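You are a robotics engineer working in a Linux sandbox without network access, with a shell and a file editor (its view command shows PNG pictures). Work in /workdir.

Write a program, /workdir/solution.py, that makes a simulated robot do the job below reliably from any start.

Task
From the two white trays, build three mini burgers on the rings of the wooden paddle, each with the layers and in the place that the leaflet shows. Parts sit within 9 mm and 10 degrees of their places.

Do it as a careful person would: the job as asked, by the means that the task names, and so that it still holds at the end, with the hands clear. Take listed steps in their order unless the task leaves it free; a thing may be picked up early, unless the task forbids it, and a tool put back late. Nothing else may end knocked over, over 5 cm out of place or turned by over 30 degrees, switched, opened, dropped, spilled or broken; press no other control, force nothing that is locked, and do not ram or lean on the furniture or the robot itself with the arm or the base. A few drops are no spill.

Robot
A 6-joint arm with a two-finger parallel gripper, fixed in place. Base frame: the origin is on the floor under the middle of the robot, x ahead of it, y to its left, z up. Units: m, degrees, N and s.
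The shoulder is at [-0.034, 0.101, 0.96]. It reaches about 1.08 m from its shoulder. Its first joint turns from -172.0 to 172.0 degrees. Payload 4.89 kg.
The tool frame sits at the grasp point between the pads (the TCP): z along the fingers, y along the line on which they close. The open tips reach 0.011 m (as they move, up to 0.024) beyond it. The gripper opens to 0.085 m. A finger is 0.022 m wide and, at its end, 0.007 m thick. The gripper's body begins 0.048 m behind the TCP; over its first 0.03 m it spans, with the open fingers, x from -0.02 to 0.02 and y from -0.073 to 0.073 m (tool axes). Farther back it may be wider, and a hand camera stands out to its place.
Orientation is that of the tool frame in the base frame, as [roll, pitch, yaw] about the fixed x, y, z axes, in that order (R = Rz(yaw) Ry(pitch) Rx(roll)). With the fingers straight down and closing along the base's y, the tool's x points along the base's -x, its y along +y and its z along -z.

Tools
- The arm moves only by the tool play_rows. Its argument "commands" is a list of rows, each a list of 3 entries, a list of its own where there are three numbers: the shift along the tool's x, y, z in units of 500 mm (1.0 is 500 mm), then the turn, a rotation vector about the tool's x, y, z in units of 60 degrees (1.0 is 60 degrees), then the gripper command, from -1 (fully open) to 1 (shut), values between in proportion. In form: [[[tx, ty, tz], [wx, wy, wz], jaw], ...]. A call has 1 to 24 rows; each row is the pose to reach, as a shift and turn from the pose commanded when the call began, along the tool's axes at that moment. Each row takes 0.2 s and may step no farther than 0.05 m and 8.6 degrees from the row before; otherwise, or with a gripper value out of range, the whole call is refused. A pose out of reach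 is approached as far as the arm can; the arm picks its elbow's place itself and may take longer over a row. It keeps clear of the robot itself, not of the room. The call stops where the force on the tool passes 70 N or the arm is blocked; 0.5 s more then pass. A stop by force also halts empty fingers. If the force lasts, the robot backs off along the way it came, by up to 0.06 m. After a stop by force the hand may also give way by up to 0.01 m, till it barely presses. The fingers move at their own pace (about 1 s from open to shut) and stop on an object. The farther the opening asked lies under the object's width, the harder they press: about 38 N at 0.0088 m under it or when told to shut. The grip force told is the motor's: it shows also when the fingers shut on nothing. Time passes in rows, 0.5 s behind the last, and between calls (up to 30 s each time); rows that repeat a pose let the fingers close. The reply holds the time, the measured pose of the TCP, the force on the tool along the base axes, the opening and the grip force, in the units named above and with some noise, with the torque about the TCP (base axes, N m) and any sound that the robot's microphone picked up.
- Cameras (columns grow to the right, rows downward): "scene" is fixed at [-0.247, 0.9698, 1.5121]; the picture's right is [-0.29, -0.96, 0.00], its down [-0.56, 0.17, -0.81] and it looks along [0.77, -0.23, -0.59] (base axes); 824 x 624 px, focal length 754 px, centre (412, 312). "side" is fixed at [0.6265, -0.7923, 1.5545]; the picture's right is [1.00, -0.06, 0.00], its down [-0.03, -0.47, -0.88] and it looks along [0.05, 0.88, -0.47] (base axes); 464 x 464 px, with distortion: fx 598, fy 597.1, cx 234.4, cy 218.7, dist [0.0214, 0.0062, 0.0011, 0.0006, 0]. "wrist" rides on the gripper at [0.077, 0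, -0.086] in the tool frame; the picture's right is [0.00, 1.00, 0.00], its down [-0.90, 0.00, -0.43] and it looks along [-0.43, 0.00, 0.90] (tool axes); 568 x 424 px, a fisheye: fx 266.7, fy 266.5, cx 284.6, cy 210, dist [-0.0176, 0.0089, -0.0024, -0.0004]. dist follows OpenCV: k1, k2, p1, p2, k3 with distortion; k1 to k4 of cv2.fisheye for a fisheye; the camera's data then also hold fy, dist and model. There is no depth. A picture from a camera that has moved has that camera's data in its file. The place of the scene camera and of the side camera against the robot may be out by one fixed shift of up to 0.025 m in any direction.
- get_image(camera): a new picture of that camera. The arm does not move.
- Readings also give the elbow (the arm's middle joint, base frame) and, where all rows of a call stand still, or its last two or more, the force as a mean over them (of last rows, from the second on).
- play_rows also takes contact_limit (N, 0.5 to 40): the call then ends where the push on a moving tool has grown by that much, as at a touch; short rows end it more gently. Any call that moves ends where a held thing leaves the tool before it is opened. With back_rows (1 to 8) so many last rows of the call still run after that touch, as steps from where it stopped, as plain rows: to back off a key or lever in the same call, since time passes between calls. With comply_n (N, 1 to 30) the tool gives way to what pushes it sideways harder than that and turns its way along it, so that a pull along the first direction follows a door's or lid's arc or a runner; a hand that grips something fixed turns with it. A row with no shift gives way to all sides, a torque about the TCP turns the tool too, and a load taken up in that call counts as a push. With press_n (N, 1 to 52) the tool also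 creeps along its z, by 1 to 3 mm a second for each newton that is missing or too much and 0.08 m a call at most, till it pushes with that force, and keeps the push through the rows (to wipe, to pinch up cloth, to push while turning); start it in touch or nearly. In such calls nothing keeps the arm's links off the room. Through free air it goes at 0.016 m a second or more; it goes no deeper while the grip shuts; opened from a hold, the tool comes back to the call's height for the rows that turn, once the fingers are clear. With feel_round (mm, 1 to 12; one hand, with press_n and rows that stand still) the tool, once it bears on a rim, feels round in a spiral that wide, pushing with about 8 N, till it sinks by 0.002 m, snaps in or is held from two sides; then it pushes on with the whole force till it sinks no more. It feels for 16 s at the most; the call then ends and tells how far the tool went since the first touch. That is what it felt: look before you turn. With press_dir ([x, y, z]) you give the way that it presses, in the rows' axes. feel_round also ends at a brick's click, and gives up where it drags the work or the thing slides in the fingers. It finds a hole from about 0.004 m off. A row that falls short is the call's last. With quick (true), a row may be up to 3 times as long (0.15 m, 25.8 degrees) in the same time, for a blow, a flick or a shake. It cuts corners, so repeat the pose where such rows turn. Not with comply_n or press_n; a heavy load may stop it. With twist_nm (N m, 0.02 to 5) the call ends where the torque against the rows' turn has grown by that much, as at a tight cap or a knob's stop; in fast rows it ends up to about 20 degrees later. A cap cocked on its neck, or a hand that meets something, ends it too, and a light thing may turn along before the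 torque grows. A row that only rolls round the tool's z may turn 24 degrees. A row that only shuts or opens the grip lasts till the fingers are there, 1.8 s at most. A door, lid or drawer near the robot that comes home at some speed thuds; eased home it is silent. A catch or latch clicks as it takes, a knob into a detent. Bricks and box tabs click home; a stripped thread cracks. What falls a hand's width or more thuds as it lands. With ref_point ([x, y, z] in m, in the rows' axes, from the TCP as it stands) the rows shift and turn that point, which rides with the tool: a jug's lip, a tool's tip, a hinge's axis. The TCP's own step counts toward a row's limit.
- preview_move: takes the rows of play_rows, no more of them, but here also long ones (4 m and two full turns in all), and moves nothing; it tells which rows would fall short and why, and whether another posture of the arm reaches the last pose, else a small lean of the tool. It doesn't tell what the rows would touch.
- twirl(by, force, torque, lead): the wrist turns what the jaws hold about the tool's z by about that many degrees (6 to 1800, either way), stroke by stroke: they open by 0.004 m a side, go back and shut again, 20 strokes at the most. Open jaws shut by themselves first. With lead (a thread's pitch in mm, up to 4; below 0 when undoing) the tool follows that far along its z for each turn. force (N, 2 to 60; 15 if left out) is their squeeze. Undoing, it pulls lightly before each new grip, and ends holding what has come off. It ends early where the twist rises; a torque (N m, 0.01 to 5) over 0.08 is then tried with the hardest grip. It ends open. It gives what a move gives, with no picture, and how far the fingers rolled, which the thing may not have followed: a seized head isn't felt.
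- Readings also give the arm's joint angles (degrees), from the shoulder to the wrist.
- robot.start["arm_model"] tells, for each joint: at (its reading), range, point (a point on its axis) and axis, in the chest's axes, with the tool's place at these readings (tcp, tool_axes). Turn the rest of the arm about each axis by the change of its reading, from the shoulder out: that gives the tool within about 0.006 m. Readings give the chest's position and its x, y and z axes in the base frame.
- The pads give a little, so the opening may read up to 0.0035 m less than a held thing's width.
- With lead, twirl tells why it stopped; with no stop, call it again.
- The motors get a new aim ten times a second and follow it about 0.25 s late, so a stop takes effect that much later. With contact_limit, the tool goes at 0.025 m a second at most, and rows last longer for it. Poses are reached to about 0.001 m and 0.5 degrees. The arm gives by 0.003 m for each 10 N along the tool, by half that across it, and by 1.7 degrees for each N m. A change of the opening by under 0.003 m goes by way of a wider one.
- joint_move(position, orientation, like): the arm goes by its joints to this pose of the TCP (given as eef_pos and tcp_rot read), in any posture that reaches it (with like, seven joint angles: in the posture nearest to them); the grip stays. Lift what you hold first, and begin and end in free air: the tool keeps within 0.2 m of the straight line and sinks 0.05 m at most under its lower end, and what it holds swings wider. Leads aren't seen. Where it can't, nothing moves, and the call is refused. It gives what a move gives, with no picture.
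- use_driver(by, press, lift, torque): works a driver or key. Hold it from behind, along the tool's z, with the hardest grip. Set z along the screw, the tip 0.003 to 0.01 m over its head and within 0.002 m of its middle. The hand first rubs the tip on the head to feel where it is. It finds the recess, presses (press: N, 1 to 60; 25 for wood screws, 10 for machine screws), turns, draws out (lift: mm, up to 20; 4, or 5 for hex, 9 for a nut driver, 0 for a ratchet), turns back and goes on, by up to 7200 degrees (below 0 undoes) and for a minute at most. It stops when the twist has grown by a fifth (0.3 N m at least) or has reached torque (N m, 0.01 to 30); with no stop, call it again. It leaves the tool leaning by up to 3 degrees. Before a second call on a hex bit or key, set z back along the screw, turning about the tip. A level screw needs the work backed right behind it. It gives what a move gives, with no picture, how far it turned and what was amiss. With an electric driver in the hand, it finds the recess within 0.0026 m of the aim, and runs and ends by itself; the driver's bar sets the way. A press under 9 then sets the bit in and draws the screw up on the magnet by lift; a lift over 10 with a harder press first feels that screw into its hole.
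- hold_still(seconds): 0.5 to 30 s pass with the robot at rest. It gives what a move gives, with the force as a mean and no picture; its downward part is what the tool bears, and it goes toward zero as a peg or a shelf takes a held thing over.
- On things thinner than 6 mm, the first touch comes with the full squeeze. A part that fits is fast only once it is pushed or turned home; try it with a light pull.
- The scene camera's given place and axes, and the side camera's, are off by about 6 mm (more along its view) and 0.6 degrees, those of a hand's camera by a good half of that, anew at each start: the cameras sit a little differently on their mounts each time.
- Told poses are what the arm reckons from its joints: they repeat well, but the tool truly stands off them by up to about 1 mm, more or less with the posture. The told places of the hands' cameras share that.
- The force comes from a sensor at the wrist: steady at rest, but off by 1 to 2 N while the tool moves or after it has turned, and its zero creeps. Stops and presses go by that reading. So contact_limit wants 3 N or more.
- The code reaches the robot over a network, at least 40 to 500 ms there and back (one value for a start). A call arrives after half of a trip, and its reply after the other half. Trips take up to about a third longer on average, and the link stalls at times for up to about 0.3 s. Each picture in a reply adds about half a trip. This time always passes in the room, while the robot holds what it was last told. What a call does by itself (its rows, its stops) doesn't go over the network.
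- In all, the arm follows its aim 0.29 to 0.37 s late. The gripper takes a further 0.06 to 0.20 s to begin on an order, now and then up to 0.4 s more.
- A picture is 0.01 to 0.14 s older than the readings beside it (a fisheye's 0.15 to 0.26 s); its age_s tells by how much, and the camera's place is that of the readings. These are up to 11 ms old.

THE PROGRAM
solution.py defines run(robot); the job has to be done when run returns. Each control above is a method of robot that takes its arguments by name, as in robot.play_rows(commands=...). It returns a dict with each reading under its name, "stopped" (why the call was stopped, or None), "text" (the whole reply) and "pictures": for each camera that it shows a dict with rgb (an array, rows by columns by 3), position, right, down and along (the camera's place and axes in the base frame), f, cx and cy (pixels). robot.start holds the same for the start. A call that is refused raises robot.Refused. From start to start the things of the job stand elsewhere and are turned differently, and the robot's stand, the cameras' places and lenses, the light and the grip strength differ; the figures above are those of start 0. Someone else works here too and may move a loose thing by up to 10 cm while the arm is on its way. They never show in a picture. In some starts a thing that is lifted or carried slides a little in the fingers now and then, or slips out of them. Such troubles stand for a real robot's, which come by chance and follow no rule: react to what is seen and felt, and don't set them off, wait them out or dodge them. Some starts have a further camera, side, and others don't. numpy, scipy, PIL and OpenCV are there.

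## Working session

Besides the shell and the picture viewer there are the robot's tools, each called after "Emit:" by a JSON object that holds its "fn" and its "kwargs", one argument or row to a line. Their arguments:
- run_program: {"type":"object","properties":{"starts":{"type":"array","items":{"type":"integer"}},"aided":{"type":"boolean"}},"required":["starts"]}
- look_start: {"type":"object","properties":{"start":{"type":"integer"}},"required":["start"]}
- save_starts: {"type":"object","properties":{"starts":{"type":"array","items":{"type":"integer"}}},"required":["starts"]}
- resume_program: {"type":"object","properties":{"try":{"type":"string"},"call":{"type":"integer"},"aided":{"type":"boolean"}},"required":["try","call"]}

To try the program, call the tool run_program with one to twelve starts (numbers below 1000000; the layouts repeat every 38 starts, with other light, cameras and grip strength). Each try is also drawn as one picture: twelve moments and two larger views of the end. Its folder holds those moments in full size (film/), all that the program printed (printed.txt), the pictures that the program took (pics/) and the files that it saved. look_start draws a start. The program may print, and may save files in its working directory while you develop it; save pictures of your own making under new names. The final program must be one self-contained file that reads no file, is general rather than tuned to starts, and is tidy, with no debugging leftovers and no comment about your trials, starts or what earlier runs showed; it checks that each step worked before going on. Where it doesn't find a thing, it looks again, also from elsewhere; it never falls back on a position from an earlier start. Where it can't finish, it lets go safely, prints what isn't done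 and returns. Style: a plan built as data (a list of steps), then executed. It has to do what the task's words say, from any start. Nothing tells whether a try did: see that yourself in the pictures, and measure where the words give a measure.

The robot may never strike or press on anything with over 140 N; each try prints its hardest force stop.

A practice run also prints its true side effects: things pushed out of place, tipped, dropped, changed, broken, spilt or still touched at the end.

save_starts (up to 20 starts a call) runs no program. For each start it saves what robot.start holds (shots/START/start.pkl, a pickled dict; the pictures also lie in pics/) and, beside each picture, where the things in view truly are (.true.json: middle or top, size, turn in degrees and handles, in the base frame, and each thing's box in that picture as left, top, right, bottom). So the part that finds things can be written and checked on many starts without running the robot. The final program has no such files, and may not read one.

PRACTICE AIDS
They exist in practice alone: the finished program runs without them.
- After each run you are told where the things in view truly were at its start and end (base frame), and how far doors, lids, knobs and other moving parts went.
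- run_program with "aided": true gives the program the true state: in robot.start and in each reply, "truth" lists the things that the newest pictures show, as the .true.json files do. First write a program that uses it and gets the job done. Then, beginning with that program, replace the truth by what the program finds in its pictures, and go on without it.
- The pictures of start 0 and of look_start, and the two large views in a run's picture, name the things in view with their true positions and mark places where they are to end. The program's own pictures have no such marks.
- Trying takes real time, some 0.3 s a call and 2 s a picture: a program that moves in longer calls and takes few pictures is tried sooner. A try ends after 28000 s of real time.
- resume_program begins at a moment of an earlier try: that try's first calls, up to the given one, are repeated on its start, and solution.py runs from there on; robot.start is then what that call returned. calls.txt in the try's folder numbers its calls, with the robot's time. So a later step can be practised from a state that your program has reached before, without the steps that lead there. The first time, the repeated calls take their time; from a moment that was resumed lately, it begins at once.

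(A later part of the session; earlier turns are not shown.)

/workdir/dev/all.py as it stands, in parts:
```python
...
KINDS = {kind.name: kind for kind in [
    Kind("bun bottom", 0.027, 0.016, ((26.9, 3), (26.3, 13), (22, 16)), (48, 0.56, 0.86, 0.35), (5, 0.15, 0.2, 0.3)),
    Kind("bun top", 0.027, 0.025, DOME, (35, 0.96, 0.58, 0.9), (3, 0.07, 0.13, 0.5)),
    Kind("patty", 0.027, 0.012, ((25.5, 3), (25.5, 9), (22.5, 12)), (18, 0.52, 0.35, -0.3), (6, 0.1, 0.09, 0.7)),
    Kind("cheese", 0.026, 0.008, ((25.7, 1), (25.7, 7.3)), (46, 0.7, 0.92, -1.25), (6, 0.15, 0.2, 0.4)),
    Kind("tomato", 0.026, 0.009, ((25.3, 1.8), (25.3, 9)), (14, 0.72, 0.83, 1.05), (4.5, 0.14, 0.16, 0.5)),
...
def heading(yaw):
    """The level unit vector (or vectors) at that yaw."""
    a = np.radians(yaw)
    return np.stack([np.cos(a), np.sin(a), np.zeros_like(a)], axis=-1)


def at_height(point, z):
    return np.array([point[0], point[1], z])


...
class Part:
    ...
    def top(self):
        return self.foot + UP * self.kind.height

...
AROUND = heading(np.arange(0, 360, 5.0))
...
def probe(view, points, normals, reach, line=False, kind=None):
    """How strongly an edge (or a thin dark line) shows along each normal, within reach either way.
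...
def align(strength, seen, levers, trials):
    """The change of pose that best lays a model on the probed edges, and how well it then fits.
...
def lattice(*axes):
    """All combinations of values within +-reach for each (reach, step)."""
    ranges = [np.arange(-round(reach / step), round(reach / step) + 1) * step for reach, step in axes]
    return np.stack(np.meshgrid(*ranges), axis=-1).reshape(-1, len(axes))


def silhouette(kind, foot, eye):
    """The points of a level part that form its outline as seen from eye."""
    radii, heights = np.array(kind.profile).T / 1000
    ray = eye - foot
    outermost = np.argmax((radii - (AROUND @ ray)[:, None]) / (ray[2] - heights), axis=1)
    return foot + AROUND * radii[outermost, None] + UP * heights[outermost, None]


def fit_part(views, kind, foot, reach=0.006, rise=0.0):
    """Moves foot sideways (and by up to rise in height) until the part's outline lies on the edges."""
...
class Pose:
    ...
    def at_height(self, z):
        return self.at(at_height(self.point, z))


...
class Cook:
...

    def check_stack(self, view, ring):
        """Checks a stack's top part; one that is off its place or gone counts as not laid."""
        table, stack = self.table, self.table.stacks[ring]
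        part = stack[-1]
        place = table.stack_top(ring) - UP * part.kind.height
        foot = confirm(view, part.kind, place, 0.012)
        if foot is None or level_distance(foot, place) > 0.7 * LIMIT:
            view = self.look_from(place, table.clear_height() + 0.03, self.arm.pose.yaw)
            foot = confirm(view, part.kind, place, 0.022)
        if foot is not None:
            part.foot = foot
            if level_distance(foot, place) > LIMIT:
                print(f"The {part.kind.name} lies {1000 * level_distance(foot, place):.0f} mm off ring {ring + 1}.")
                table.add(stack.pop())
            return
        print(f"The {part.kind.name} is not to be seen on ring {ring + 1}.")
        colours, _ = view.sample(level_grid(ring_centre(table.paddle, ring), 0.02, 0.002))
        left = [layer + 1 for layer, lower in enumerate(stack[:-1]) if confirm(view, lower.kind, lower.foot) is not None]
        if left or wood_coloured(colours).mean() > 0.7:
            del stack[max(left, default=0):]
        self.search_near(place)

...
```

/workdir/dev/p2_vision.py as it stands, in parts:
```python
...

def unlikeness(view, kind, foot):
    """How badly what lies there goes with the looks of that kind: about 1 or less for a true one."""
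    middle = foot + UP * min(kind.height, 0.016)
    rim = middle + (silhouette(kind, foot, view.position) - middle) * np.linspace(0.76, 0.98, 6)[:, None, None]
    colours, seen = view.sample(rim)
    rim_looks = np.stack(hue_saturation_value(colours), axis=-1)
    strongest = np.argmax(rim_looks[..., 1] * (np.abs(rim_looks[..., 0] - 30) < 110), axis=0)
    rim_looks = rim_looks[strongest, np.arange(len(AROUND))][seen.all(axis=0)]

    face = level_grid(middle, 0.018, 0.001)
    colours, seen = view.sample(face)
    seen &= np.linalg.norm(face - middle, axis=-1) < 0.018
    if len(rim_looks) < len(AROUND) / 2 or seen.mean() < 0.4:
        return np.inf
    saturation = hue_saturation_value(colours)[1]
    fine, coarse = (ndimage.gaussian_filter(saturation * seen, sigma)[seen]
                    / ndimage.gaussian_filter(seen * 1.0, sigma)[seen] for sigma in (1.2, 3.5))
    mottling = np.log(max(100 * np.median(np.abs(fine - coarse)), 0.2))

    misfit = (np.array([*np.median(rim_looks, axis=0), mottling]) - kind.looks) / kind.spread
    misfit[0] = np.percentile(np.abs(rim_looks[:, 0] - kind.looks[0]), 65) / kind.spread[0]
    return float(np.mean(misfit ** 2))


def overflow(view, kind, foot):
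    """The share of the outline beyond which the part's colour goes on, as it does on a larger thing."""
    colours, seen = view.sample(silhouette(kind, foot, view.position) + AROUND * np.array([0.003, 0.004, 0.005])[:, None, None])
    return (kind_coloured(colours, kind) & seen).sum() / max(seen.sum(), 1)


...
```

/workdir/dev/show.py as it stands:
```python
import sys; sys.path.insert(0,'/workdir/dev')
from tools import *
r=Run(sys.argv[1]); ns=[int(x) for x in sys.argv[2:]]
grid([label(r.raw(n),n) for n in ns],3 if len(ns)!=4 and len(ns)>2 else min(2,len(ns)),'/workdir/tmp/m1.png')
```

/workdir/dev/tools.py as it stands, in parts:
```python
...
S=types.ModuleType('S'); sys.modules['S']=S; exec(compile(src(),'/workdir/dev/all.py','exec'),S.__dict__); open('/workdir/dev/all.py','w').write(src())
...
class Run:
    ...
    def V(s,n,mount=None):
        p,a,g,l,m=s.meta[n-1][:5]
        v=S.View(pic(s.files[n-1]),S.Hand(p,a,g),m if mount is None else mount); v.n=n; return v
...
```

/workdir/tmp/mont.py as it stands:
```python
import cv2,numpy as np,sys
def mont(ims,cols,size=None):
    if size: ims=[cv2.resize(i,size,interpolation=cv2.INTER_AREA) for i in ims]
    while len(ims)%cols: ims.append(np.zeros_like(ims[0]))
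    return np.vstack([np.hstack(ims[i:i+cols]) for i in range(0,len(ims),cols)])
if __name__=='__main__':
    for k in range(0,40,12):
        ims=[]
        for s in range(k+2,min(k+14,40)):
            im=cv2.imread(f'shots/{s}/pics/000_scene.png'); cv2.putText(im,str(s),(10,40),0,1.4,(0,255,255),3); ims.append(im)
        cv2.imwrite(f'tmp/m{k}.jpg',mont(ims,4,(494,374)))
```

View /workdir/tmp/m1.png

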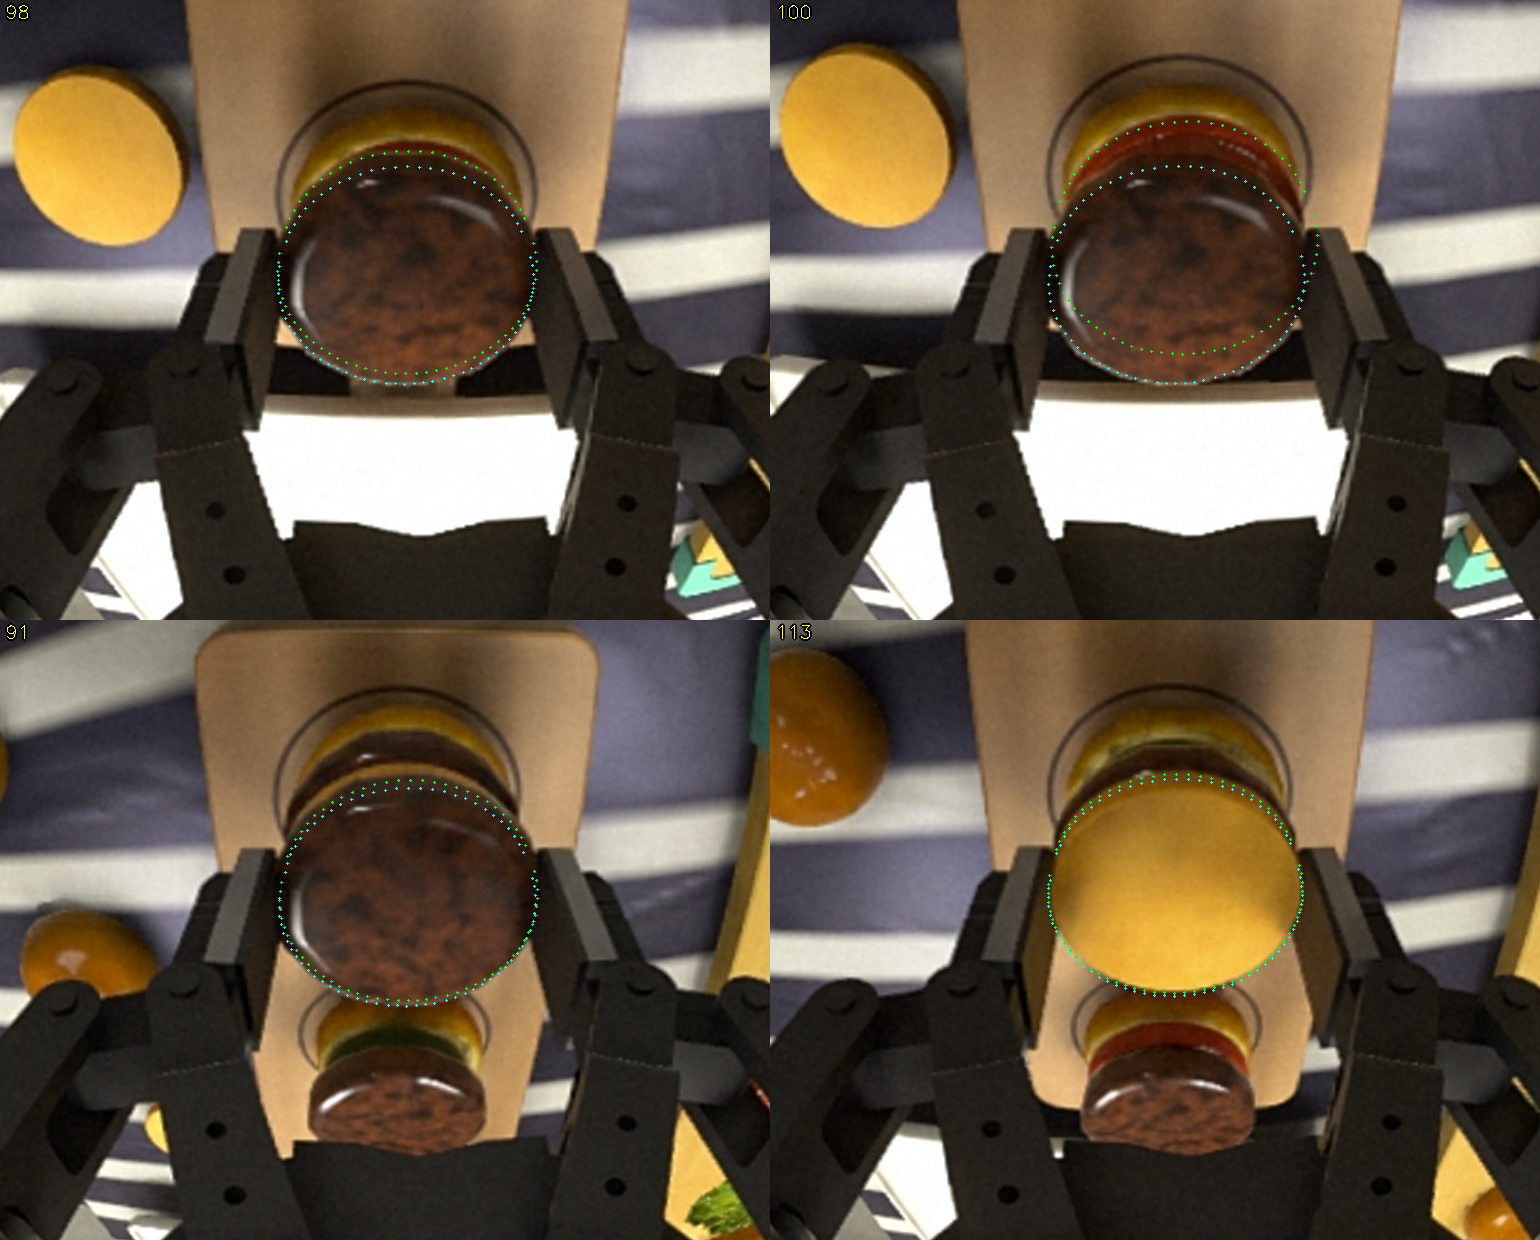

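```bash
cd /workdir; cat > tmp/a2.py <<'E'
import sys,re; sys.path.insert(0,'/workdir/dev')
from tools import *
from multiprocessing import Pool
def job(d):
    r=Run(d); out=[]; last=None
    for l in open(r.d+'/trace.txt'):
        m=re.search(r'feel_down \[, P\(.*,(-?\d+),(\d+)\), 0.006\] -> \w+ dz=(\S+)',l)
        if m: yaw,lean,dz=float(m[1]),float(m[2]),float(m[3])
        m=re.search(r'confirm \[V(\d+), ([a-z ]+), (\[.*?\]), 0.014\].*by=place',l)
        if not m: continue
        n=int(m[1]); k=S.KINDS[m[2]]; top=np.array(eval(m[3])); v=r.V(n); nom=S.at_height(r.meta[n-1][3][1],top[2])
        h=S.heading(yaw); ft,fit=S.fit_part([v],k,top,.014)
        pts=S.silhouette(k,nom,v.position); st,seen=S.probe(v,pts,S.AROUND,.028,kind=k); lev=(S.AROUND@h)[:,None]
        a,fa=S.align(st,seen,lev,S.lattice((.014,.0005)))
        far=lev[:,0]<-.3
        b,fb=S.align(st[far],seen[far],lev[far],S.lattice((.014,.0005)))
        out.append((d,n,k.name,lean,dz,1000*(ft-nom)@h,1000*(ft-nom)@S.heading(yaw+90),fit,1000*a[0],fa,1000*b[0],fb))
    return out
if __name__=='__main__':
    ds=[d.split('/')[-1] for d in sorted(glob.glob('runs/00[89]*'))]
    o=sum(Pool(4).map(job,ds),[]); pickle.dump(o,open('tmp/a2.pkl','wb'))
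    for k in S.KINDS:
        a=np.array([x[3:] for x in o if x[2]==k]); print(k,len(a),'\n   med',np.median(a,0).round(2),'\n   min',a.min(0).round(2),'\n   max',a.max(0).round(2))
    for x in o:
        if max(abs(x[5]),abs(x[8]),abs(x[10]),abs(x[4]))>2.4: print(x[:3],np.round(x[3:],2))
E
nproc; python3 tmp/a2.py
```

```text
2
bun bottom 45 
   med [ 0.   -0.2  -0.07 -0.07  0.68 -0.05  0.68  0.15  0.46] 
   min [ 0.   -1.5  -1.04 -1.83  0.6  -1.04  0.59 -0.98  0.33] 
   max [32.    4.8   1.    1.56  0.75  1.03  0.75  1.38  0.57]
bun top 50 
   med [ 0.   -0.85  0.69 -0.53  0.65  0.59  0.64  1.53  0.55] 
   min [ 0.   -2.   -1.61 -3.15  0.48 -1.63  0.41 -1.09  0.34] 
   max [ 0.    3.4   2.97  2.11  0.78  2.92  0.78 12.9   0.68]
patty 72 
   med [ 0.   -0.4   0.67 -0.46  0.59  0.65  0.58 -1.11  0.51] 
   min [ 0.   -1.5  -3.16 -1.89  0.41 -2.98  0.37 -4.13  0.34] 
   max [24.    6.6   9.29  1.27  0.73  3.27  0.7   0.79  0.69]
cheese 30 
   med [ 0.   -0.5   0.16 -0.38  0.69  0.15  0.68  0.26  0.54] 
   min [ 0.   -1.4  -1.79 -1.63  0.53 -1.76  0.53 -1.3   0.43] 
   max [32.    0.4   1.6   1.55  0.79  1.39  0.79  1.78  0.67]
tomato 31 
   med [ 0.   -0.4   0.15 -0.23  0.8   0.09  0.79  0.75  0.67] 
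   min [ 0.   -1.8  -0.65 -1.66  0.72 -0.69  0.71 -1.02  0.52] 
   max [40.    3.4   1.7   1.19  0.83  1.69  0.83  1.75  0.7 ]
onion 30 
   med [ 0.   -0.65 -0.01 -0.4   0.72  0.02  0.72  0.63  0.58] 
   min [ 0.   -1.5  -0.89 -1.58  0.68 -0.89  0.67 -0.54  0.49] 
   max [32.    0.1   1.17  1.09  0.76  1.14  0.76  2.12  0.66]
cucumber 31 
   med [ 0.   -0.7   0.56 -0.17  0.77  0.57  0.77  0.75  0.61] 
   min [ 0.   -1.7  -1.12 -1.47  0.75 -1.18  0.74 -0.97  0.58] 
   max [40.    0.7   1.64  1.38  0.83  1.62  0.83  1.8   0.69]
('008_start23', 81, 'bun top') [ 0.   -1.    1.73 -1.6   0.71  1.62  0.66  3.22  0.56]
('008_start24', 53, 'patty') [ 0.   -0.6  -0.77 -0.58  0.61 -0.8   0.6  -2.92  0.45]
('008_start24', 61, 'patty') [ 0.   -0.8  -0.77 -0.2   0.53 -1.46  0.53 -2.69  0.51]
('008_start24', 94, 'bun top') [ 0.   -1.2   1.4  -0.8   0.6   1.4   0.59  5.81  0.52]
('008_start29', 67, 'patty') [ 0.    3.2  -0.68  0.4   0.54 -0.25  0.51 -3.1   0.53]
('008_start38', 88, 'bun top') [ 0.   -0.8   0.96 -1.44  0.57  1.51  0.48  3.42  0.42]
('009_start10', 90, 'bun top') [ 0.   -0.3   0.2  -0.8   0.6   0.06  0.58 12.9   0.54]
('009_start11', 32, 'patty') [ 0.   -0.6  -1.37  0.17  0.64 -0.96  0.63 -2.64  0.6 ]
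('009_start11', 48, 'patty') [ 0.   -0.4  -0.56  0.18  0.62 -0.61  0.62 -2.45  0.51]
('009_start12', 84, 'patty') [ 0.   -0.4   2.69  0.26  0.52  2.63  0.52  0.45  0.38]
('009_start12', 85, 'patty') [ 0.   -0.2   6.67 -1.67  0.41  2.89  0.41 -1.92  0.4 ]
('009_start12', 86, 'patty') [ 0.   -0.1   9.29 -1.6   0.43  1.3   0.37 -1.18  0.44]
('009_start12', 98, 'patty') [ 0.   -0.    3.24 -0.23  0.46  2.91  0.48 -0.67  0.39]
('009_start12', 99, 'patty') [ 0.   -0.3   6.58 -1.37  0.43  2.96  0.38 -2.4   0.44]
('009_start12', 100, 'patty') [ 0.   -0.2   9.06 -1.44  0.44  0.68  0.39 -1.46  0.45]
('009_start12', 108, 'patty') [ 0.   -0.4   5.1  -0.85  0.42  3.27  0.45 -1.23  0.39]
('009_start12', 109, 'patty') [ 0.   -0.4   7.9  -1.64  0.43 -0.63  0.42 -1.35  0.45]
('009_start12', 134, 'tomato') [ 0.    2.6   1.19 -0.5   0.76  1.18  0.77  1.17  0.64]
('009_start12', 151, 'bun top') [ 0.   -0.9   1.48  0.38  0.64  1.64  0.66  3.17  0.51]
('009_start3', 49, 'patty') [ 0.   -0.6   2.53  0.23  0.59  2.55  0.57  0.08  0.5 ]
('009_start3', 50, 'patty') [ 0.   -0.6   2.9   0.27  0.55  2.66  0.56  0.24  0.49]
('009_start36', 81, 'bun top') [ 0.   -0.5   1.3   0.77  0.52  1.65  0.55  4.15  0.58]
('009_start36', 86, 'bun top') [ 0.   -0.4   1.98  2.11  0.48  1.13  0.41  4.24  0.38]
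('009_start36', 87, 'bun top') [ 0.   -0.7   1.68  2.07  0.52  1.36  0.46  8.66  0.39]
('009_start36', 92, 'bun top') [ 0.   -0.6   2.73  0.59  0.64  2.74  0.63  4.28  0.53]
('009_start36', 93, 'bun top') [ 0.   -0.5   2.97  0.28  0.68  2.92  0.67  4.17  0.58]
('009_start5', 67, 'patty') [24.    6.6  -3.02  1.06  0.73 -2.8   0.67 -4.13  0.63]
('009_start5', 68, 'patty') [24.    5.6  -3.16  1.19  0.73 -2.98  0.69 -4.04  0.62]
('009_start5', 85, 'tomato') [15.    3.4  -0.54  1.19  0.8  -0.64  0.78 -1.02  0.65]
('009_start6', 20, 'bun bottom') [ 0.    3.2  -0.07 -0.26  0.69 -0.05  0.68  0.37  0.43]
('009_start6', 107, 'bun top') [ 0.   -0.1  -0.25 -0.43  0.63 -0.17  0.62  2.77  0.54]
('009_start7', 26, 'bun bottom') [15.    4.8   0.13 -1.2   0.72  0.01  0.68  1.05  0.45]
('009_start7', 87, 'bun top') [ 0.   -1.2   2.51 -3.15  0.6   1.69  0.52  1.91  0.53]
('009_start7', 92, 'bun top') [ 0.   -1.1   2.2  -2.02  0.67  2.07  0.65  3.76  0.56]
('009_start7', 93, 'bun top') [ 0.   -1.2   2.51 -2.14  0.67  2.3   0.64  3.96  0.55]
('009_start8', 104, 'bun top') [ 0.    3.4   1.3  -0.15  0.71  1.3   0.71  1.64  0.63]
('009_start9', 98, 'bun top') [ 0.   -0.1   1.37  0.92  0.63  1.7   0.65  2.93  0.59]
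```

```bash
cd /workdir; cat > tmp/a3.py <<'E'
import sys,re; sys.path.insert(0,'/workdir/dev')
from tools import *
import inspect
from multiprocessing import Pool
base=open('/workdir/dev/p2_vision.py').read(); base=base[base.index('def unlikeness'):base.index('def overflow')]
var={}
for name,rep in (('98','0.76, 0.98'),('95','0.76, 0.95'),('93','0.74, 0.93')):
    g=dict(S.__dict__); exec(base.replace('0.76, 0.98',rep),g); var[name]=g['unlikeness']
def job(d):
    r=Run(d); out=[]; cache={}
    for l in open(r.d+'/trace.txt'):
        m=re.search(r'confirm \[V(\d+), ([a-z ]+), (\[.*?\]).*?\] -> (None|\[.*?\]) .*fit=(\S+).*by=(check_stack|refresh)',l)
        if not m or float(m[5])<.4: continue
        n=int(m[1]); k=S.KINDS[m[2]]
        if n not in cache: cache={n:r.V(n)}
        v=cache[n]; ft=np.array(eval(m[4])) if m[4]!='None' else S.fit_part([v],k,np.array(eval(m[3])),.012)[0]
        row=[]
        for f in var.values():
            u={o.name:f(v,o,ft+S.UP*(k.height-o.height)/2) for o in S.KINDS.values()}; own=u.pop(k.name); row+=[own,min(u.values())-own]
        out.append((d,n,k.name,m[6],row))
    return out
if __name__=='__main__':
    ds=[d.split('/')[-1] for d in sorted(glob.glob('runs/00[89]*')) if d!='runs/009_start1']
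    o=sum(Pool(2).map(job,ds),[])
    for by in ('check_stack','refresh'):
      for k in S.KINDS:
        a=np.array([x[4] for x in o if x[2]==k and x[3]==by]); a=a[np.isfinite(a).all(1)]
        print(by,k.ljust(10),len(a),' | '.join(f"med {np.median(a[:,i]):.1f} 99% {np.percentile(a[:,i],99):.1f} max {a[:,i].max():.1f} marg1% {np.percentile(a[:,i+1],1):.1f}" for i in (0,2,4)))
E
time python3 tmp/a3.py
```

```text
check_stack bun bottom 142 med 0.5 99% 1.0 max 1.1 marg1% 2.8 | med 0.4 99% 1.1 max 1.3 marg1% 2.6 | med 0.5 99% 1.9 max 2.0 marg1% 1.9
check_stack bun top    96 med 0.3 99% 0.7 max 0.7 marg1% 3.9 | med 0.3 99% 0.7 max 0.7 marg1% 3.9 | med 0.3 99% 0.7 max 0.7 marg1% 3.9
check_stack patty      207 med 0.4 99% 1.3 max 1.4 marg1% 2.7 | med 0.3 99% 0.9 max 1.1 marg1% 2.6 | med 0.3 99% 0.7 max 0.7 marg1% 2.3
check_stack cheese     95 med 0.3 99% 1.0 max 1.0 marg1% 2.9 | med 0.3 99% 1.7 max 1.8 marg1% 2.0 | med 0.3 99% 2.0 max 2.0 marg1% 1.8
check_stack tomato     100 med 0.4 99% 0.7 max 0.7 marg1% 9.9 | med 0.4 99% 0.7 max 0.7 marg1% 10.0 | med 0.4 99% 0.7 max 0.7 marg1% 9.8
check_stack onion      94 med 1.4 99% 5.7 max 6.7 marg1% 2.1 | med 0.6 99% 2.2 max 3.8 marg1% 10.0 | med 0.4 99% 1.5 max 2.2 marg1% 16.0
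check_stack cucumber   98 med 0.6 99% 1.3 max 1.4 marg1% 3.7 | med 0.4 99% 0.8 max 0.8 marg1% 4.8 | med 0.3 99% 0.6 max 0.6 marg1% 6.0
refresh bun bottom 70 med 0.4 99% 2.0 max 2.0 marg1% 1.6 | med 0.4 99% 2.0 max 2.0 marg1% 1.6 | med 0.4 99% 2.0 max 2.0 marg1% 1.6
refresh bun top    103 med 0.3 99% 0.9 max 1.0 marg1% 3.7 | med 0.3 99% 1.0 max 1.0 marg1% 3.7 | med 0.3 99% 1.0 max 1.0 marg1% 3.8
refresh patty      104 med 0.3 99% 0.8 max 0.9 marg1% 1.9 | med 0.3 99% 0.7 max 0.7 marg1% 1.8 | med 0.3 99% 0.8 max 0.8 marg1% 1.7
refresh cheese     55 med 0.4 99% 1.1 max 1.2 marg1% 2.0 | med 0.4 99% 1.1 max 1.2 marg1% 2.0 | med 0.4 99% 1.1 max 1.2 marg1% 2.1
refresh tomato     50 med 0.3 99% 1.9 max 2.0 marg1% 6.9 | med 0.3 99% 1.8 max 2.0 marg1% 7.0 | med 0.3 99% 1.9 max 2.0 marg1% 6.9
refresh onion      64 med 0.2 99% 0.8 max 0.8 marg1% 23.5 | med 0.2 99% 0.8 max 0.9 marg1% 25.1 | med 0.2 99% 0.8 max 0.8 marg1% 23.8
refresh cucumber   45 med 0.3 99% 1.5 max 2.2 marg1% 15.4 | med 0.3 99% 1.7 max 2.5 marg1% 15.3 | med 0.3 99% 1.5 max 2.2 marg1% 15.8
real	0m20.331s
user	0m36.775s
sys	0m1.200s
```

```bash
cd /workdir; for d in runs/00[789]*; do grep -B3 -A8 "!!.*left the" $d/trace.txt | grep "set_gap.*0.0[34]\|NOTE\|!!\|search_near\|find_parts\|feel_down" | cut -c1-330 | sed "s|^|${d#runs/} |"; done; grep -B7 "!!.*left the" runs/00[89]*/trace.txt | grep feel_down | cut -c1-140
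```

```text
008_start24  211.8   set_gap [, 0.0455] -> None 0.0509 23.8
008_start24  214.7   NOTE ['stopped in row 12: the held thing left the tool; the commanded pose is now the measured one'] at P([0.5562, 0.5105, 0.8603],135,-0) gap 0.0452
008_start24  214.7 !! perform Setback('the move ended early (stopped in row 12: the held thing left the tool; the commanded pose is now the measured one)')
008_start24  218.4 > search_near [, [0.5562, 0.5105, 0.8603]]
008_start24  226.1   find_parts [[V39, V40, V41], [0.81, 0.832, 0.854]] -> [<tomato [0.4633, 0.471, 0.799]>, <bun top [0.3672, 0.5499, 0.7948]>, <patty [0.721, 0.325, 0.8032]>, <onion [0.515, 0.4014, 0.8009]>, <onion [0.7084, 0.4328, 0.8024]>] 
009_start1 1045.4   feel_down [, P([0.4421, 0.7817, 0.8012],225,0), 0.008] -> True dz=0.3 dxy=0.6 gap=0.0641 F=[-0.1, 0.3, 0.8]
009_start1 1053.6   set_gap [, 0.0475] -> None 0.0557 14.8
009_start1 1055.8 !! tidy_up Setback('the bun top has left the fingers')
009_start1 1060.1 > search_near [, [0.4421, 0.7823, 0.8592]]
009_start1 1066.7   find_parts [[V104, V105, V106], [0.81, 0.832, 0.854]] -> [<bun top [0.4245, 0.7779, 0.7977]>, <bun top [0.3902, 0.7087, 0.8009]>, <patty [0.3503, 0.8832, 0.803]>, <patty [0.308, 0.7896, 0.8034]>, <bun bottom [0.4708, 0.6224, 0.8013]>, <patty [0.5092, 0.5751, 0.8027]>, <bun bottom [0.4777, 0.8181, 0.8153]>] 
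009_start12  254.0   feel_down [, P([0.6745, 0.2627, 0.8016],135,0), 0.008] -> True dz=-0.3 dxy=0.2 gap=0.0619 F=[-1.0, -0.7, 0.9]
009_start12  261.8   set_gap [, 0.0455] -> None 0.054 17.1
009_start12  267.2 !! perform Setback('the cheese has left the fingers')
009_start12  270.9 > search_near [, [0.5132, 0.5744, 0.8641]]
009_start12  278.8   find_parts [[V49, V50, V51], [0.81, 0.832, 0.854]] -> [<bun top [0.4925, 0.4445, 0.7965]>, <bun top [0.4043, 0.4792, 0.7985]>, <bun top [0.365, 0.5878, 0.8003]>, <patty [0.4019, 0.7407, 0.8049]>, <patty [0.3069, 0.6468, 0.8049]>, <cheese [0.6459, 0.2979, 0.8107]>] 
009_start8  222.8   set_gap [, 0.0455] -> None 0.0512 13.2
009_start8  225.0   NOTE ['stopped in row 8: the held thing left the tool; the commanded pose is now the measured one'] at P([0.8855, 0.3153, 0.8602],99,15) gap 0.0485
009_start8  225.0 !! perform Setback('the move ended early (stopped in row 8: the held thing left the tool; the commanded pose is now the measured one)')
009_start8  232.9 !! tidy_up Setback('the tomato has left the fingers')
009_start8  236.7 > search_near [, [0.4165, 0.7073, 0.8611]]
009_start8  246.2   find_parts [[V41, V42, V43], [0.81, 0.832, 0.854]] -> [<bun top [0.4699, 0.5603, 0.7978]>, <bun top [0.5481, 0.5009, 0.7931]>, <patty [0.473, 0.8109, 0.804]>, <bun top [0.5353, 0.7526, 0.7982]>, <patty [0.2375, 0.826, 0.8036]>] 
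009_start9  456.1   set_gap [, 0.0395] -> None 0.0459 36.4
009_start9  458.6   NOTE ['stopped in row 10: the held thing left the tool; the commanded pose is now the measured one'] at P([0.9775, 0.3294, 0.8862],-28,40) gap 0.0396
009_start9  458.6 !! perform Setback('the move ended early (stopped in row 10: the held thing left the tool; the commanded pose is now the measured one)')
009_start9  462.1 > search_near [, [0.9775, 0.3294, 0.8862]]
009_start9  470.6   find_parts [[V76, V77, V78], [0.81, 0.832, 0.854, 0.876, 0.898]] -> [] 
runs/008_start24/trace.txt- 208.5   feel_down [, P([0.4411, 0.4607, 0.7976],135,0), 0.008] -> True dz=-0.7 dxy=0.5 gap=0.0619 F=[0.1, 0.3, 0
runs/009_start1/trace.txt-1045.4   feel_down [, P([0.4421, 0.7817, 0.8012],225,0), 0.008] -> True dz=0.3 dxy=0.6 gap=0.0641 F=[-0.1, 0.3, 0.
runs/009_start12/trace.txt- 254.0   feel_down [, P([0.6745, 0.2627, 0.8016],135,0), 0.008] -> True dz=-0.3 dxy=0.2 gap=0.0619 F=[-1.0, -0.7,
runs/009_start8/trace.txt- 219.5   feel_down [, P([0.9236, 0.2656, 0.8017],90,15), 0.008] -> True dz=-0.9 dxy=0.4 gap=0.062 F=[0.7, -0.2, 1.
runs/009_start9/trace.txt- 452.6   feel_down [, P([1.0324, 0.2847, 0.7993],335,40), 0.008] -> True dz=0.0 dxy=0.8 gap=0.0561 F=[0.3, -0.4, 0
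```

```bash
cd /workdir; awk '$1>470 && $1<600' runs/009_start9/trace.txt | grep "survey\|find_parts\|> pick\|perform" | cut -c1-420 | head; python3 dev/show.py 009_start9 76 77 78
```

```text
 470.6   find_parts [[V76, V77, V78], [0.81, 0.832, 0.854, 0.876, 0.898]] -> [] 
 474.5 > perform [, cucumber as layer 5 on ring 3]
 474.5 > survey []
 490.5   find_parts [[V80, V81, V82, V83, V84]] -> [<bun top [0.4823, 0.6097, 0.7993]>, <bun top [0.4211, 0.7024, 0.7998]>, <bun top [0.4836, 0.7851, 0.8008]>] 
 507.9   find_parts [[V80, V81, V82, V83, V84, V85, V86, V87, V88, V89, V90, V91]] -> [<bun top [0.4785, 0.6095, 0.7949]>, <bun top [0.4162, 0.6996, 0.7996]>, <cucumber [1.0303, 0.2847, 0.801]>, <bun top [0.4798, 0.7832, 0.7973]>] 
 507.9 < survey [<bun top [0.4785, 0.6095, 0.8]>, <bun top [0.4798, 0.7832, 0.804]>, <bun top [0.4162, 0.6996, 0.804]>, <cucumber [1.0303, 0.2847, 0.8]>][B([0.8274, 0.3602, 0.809],-45.2), B([0.3855, 0.7997, 0.809],-45.2)]Counter()
 507.9 > pick [, <cucumber [1.0303, 0.2847, 0.8]>]
 518.9   find_parts [[V92]] -> [] 
 541.7 > perform [, bun top as layer 6 on ring 1]
 541.7 > pick [, <bun top [0.4798, 0.7832, 0.804]>]
```

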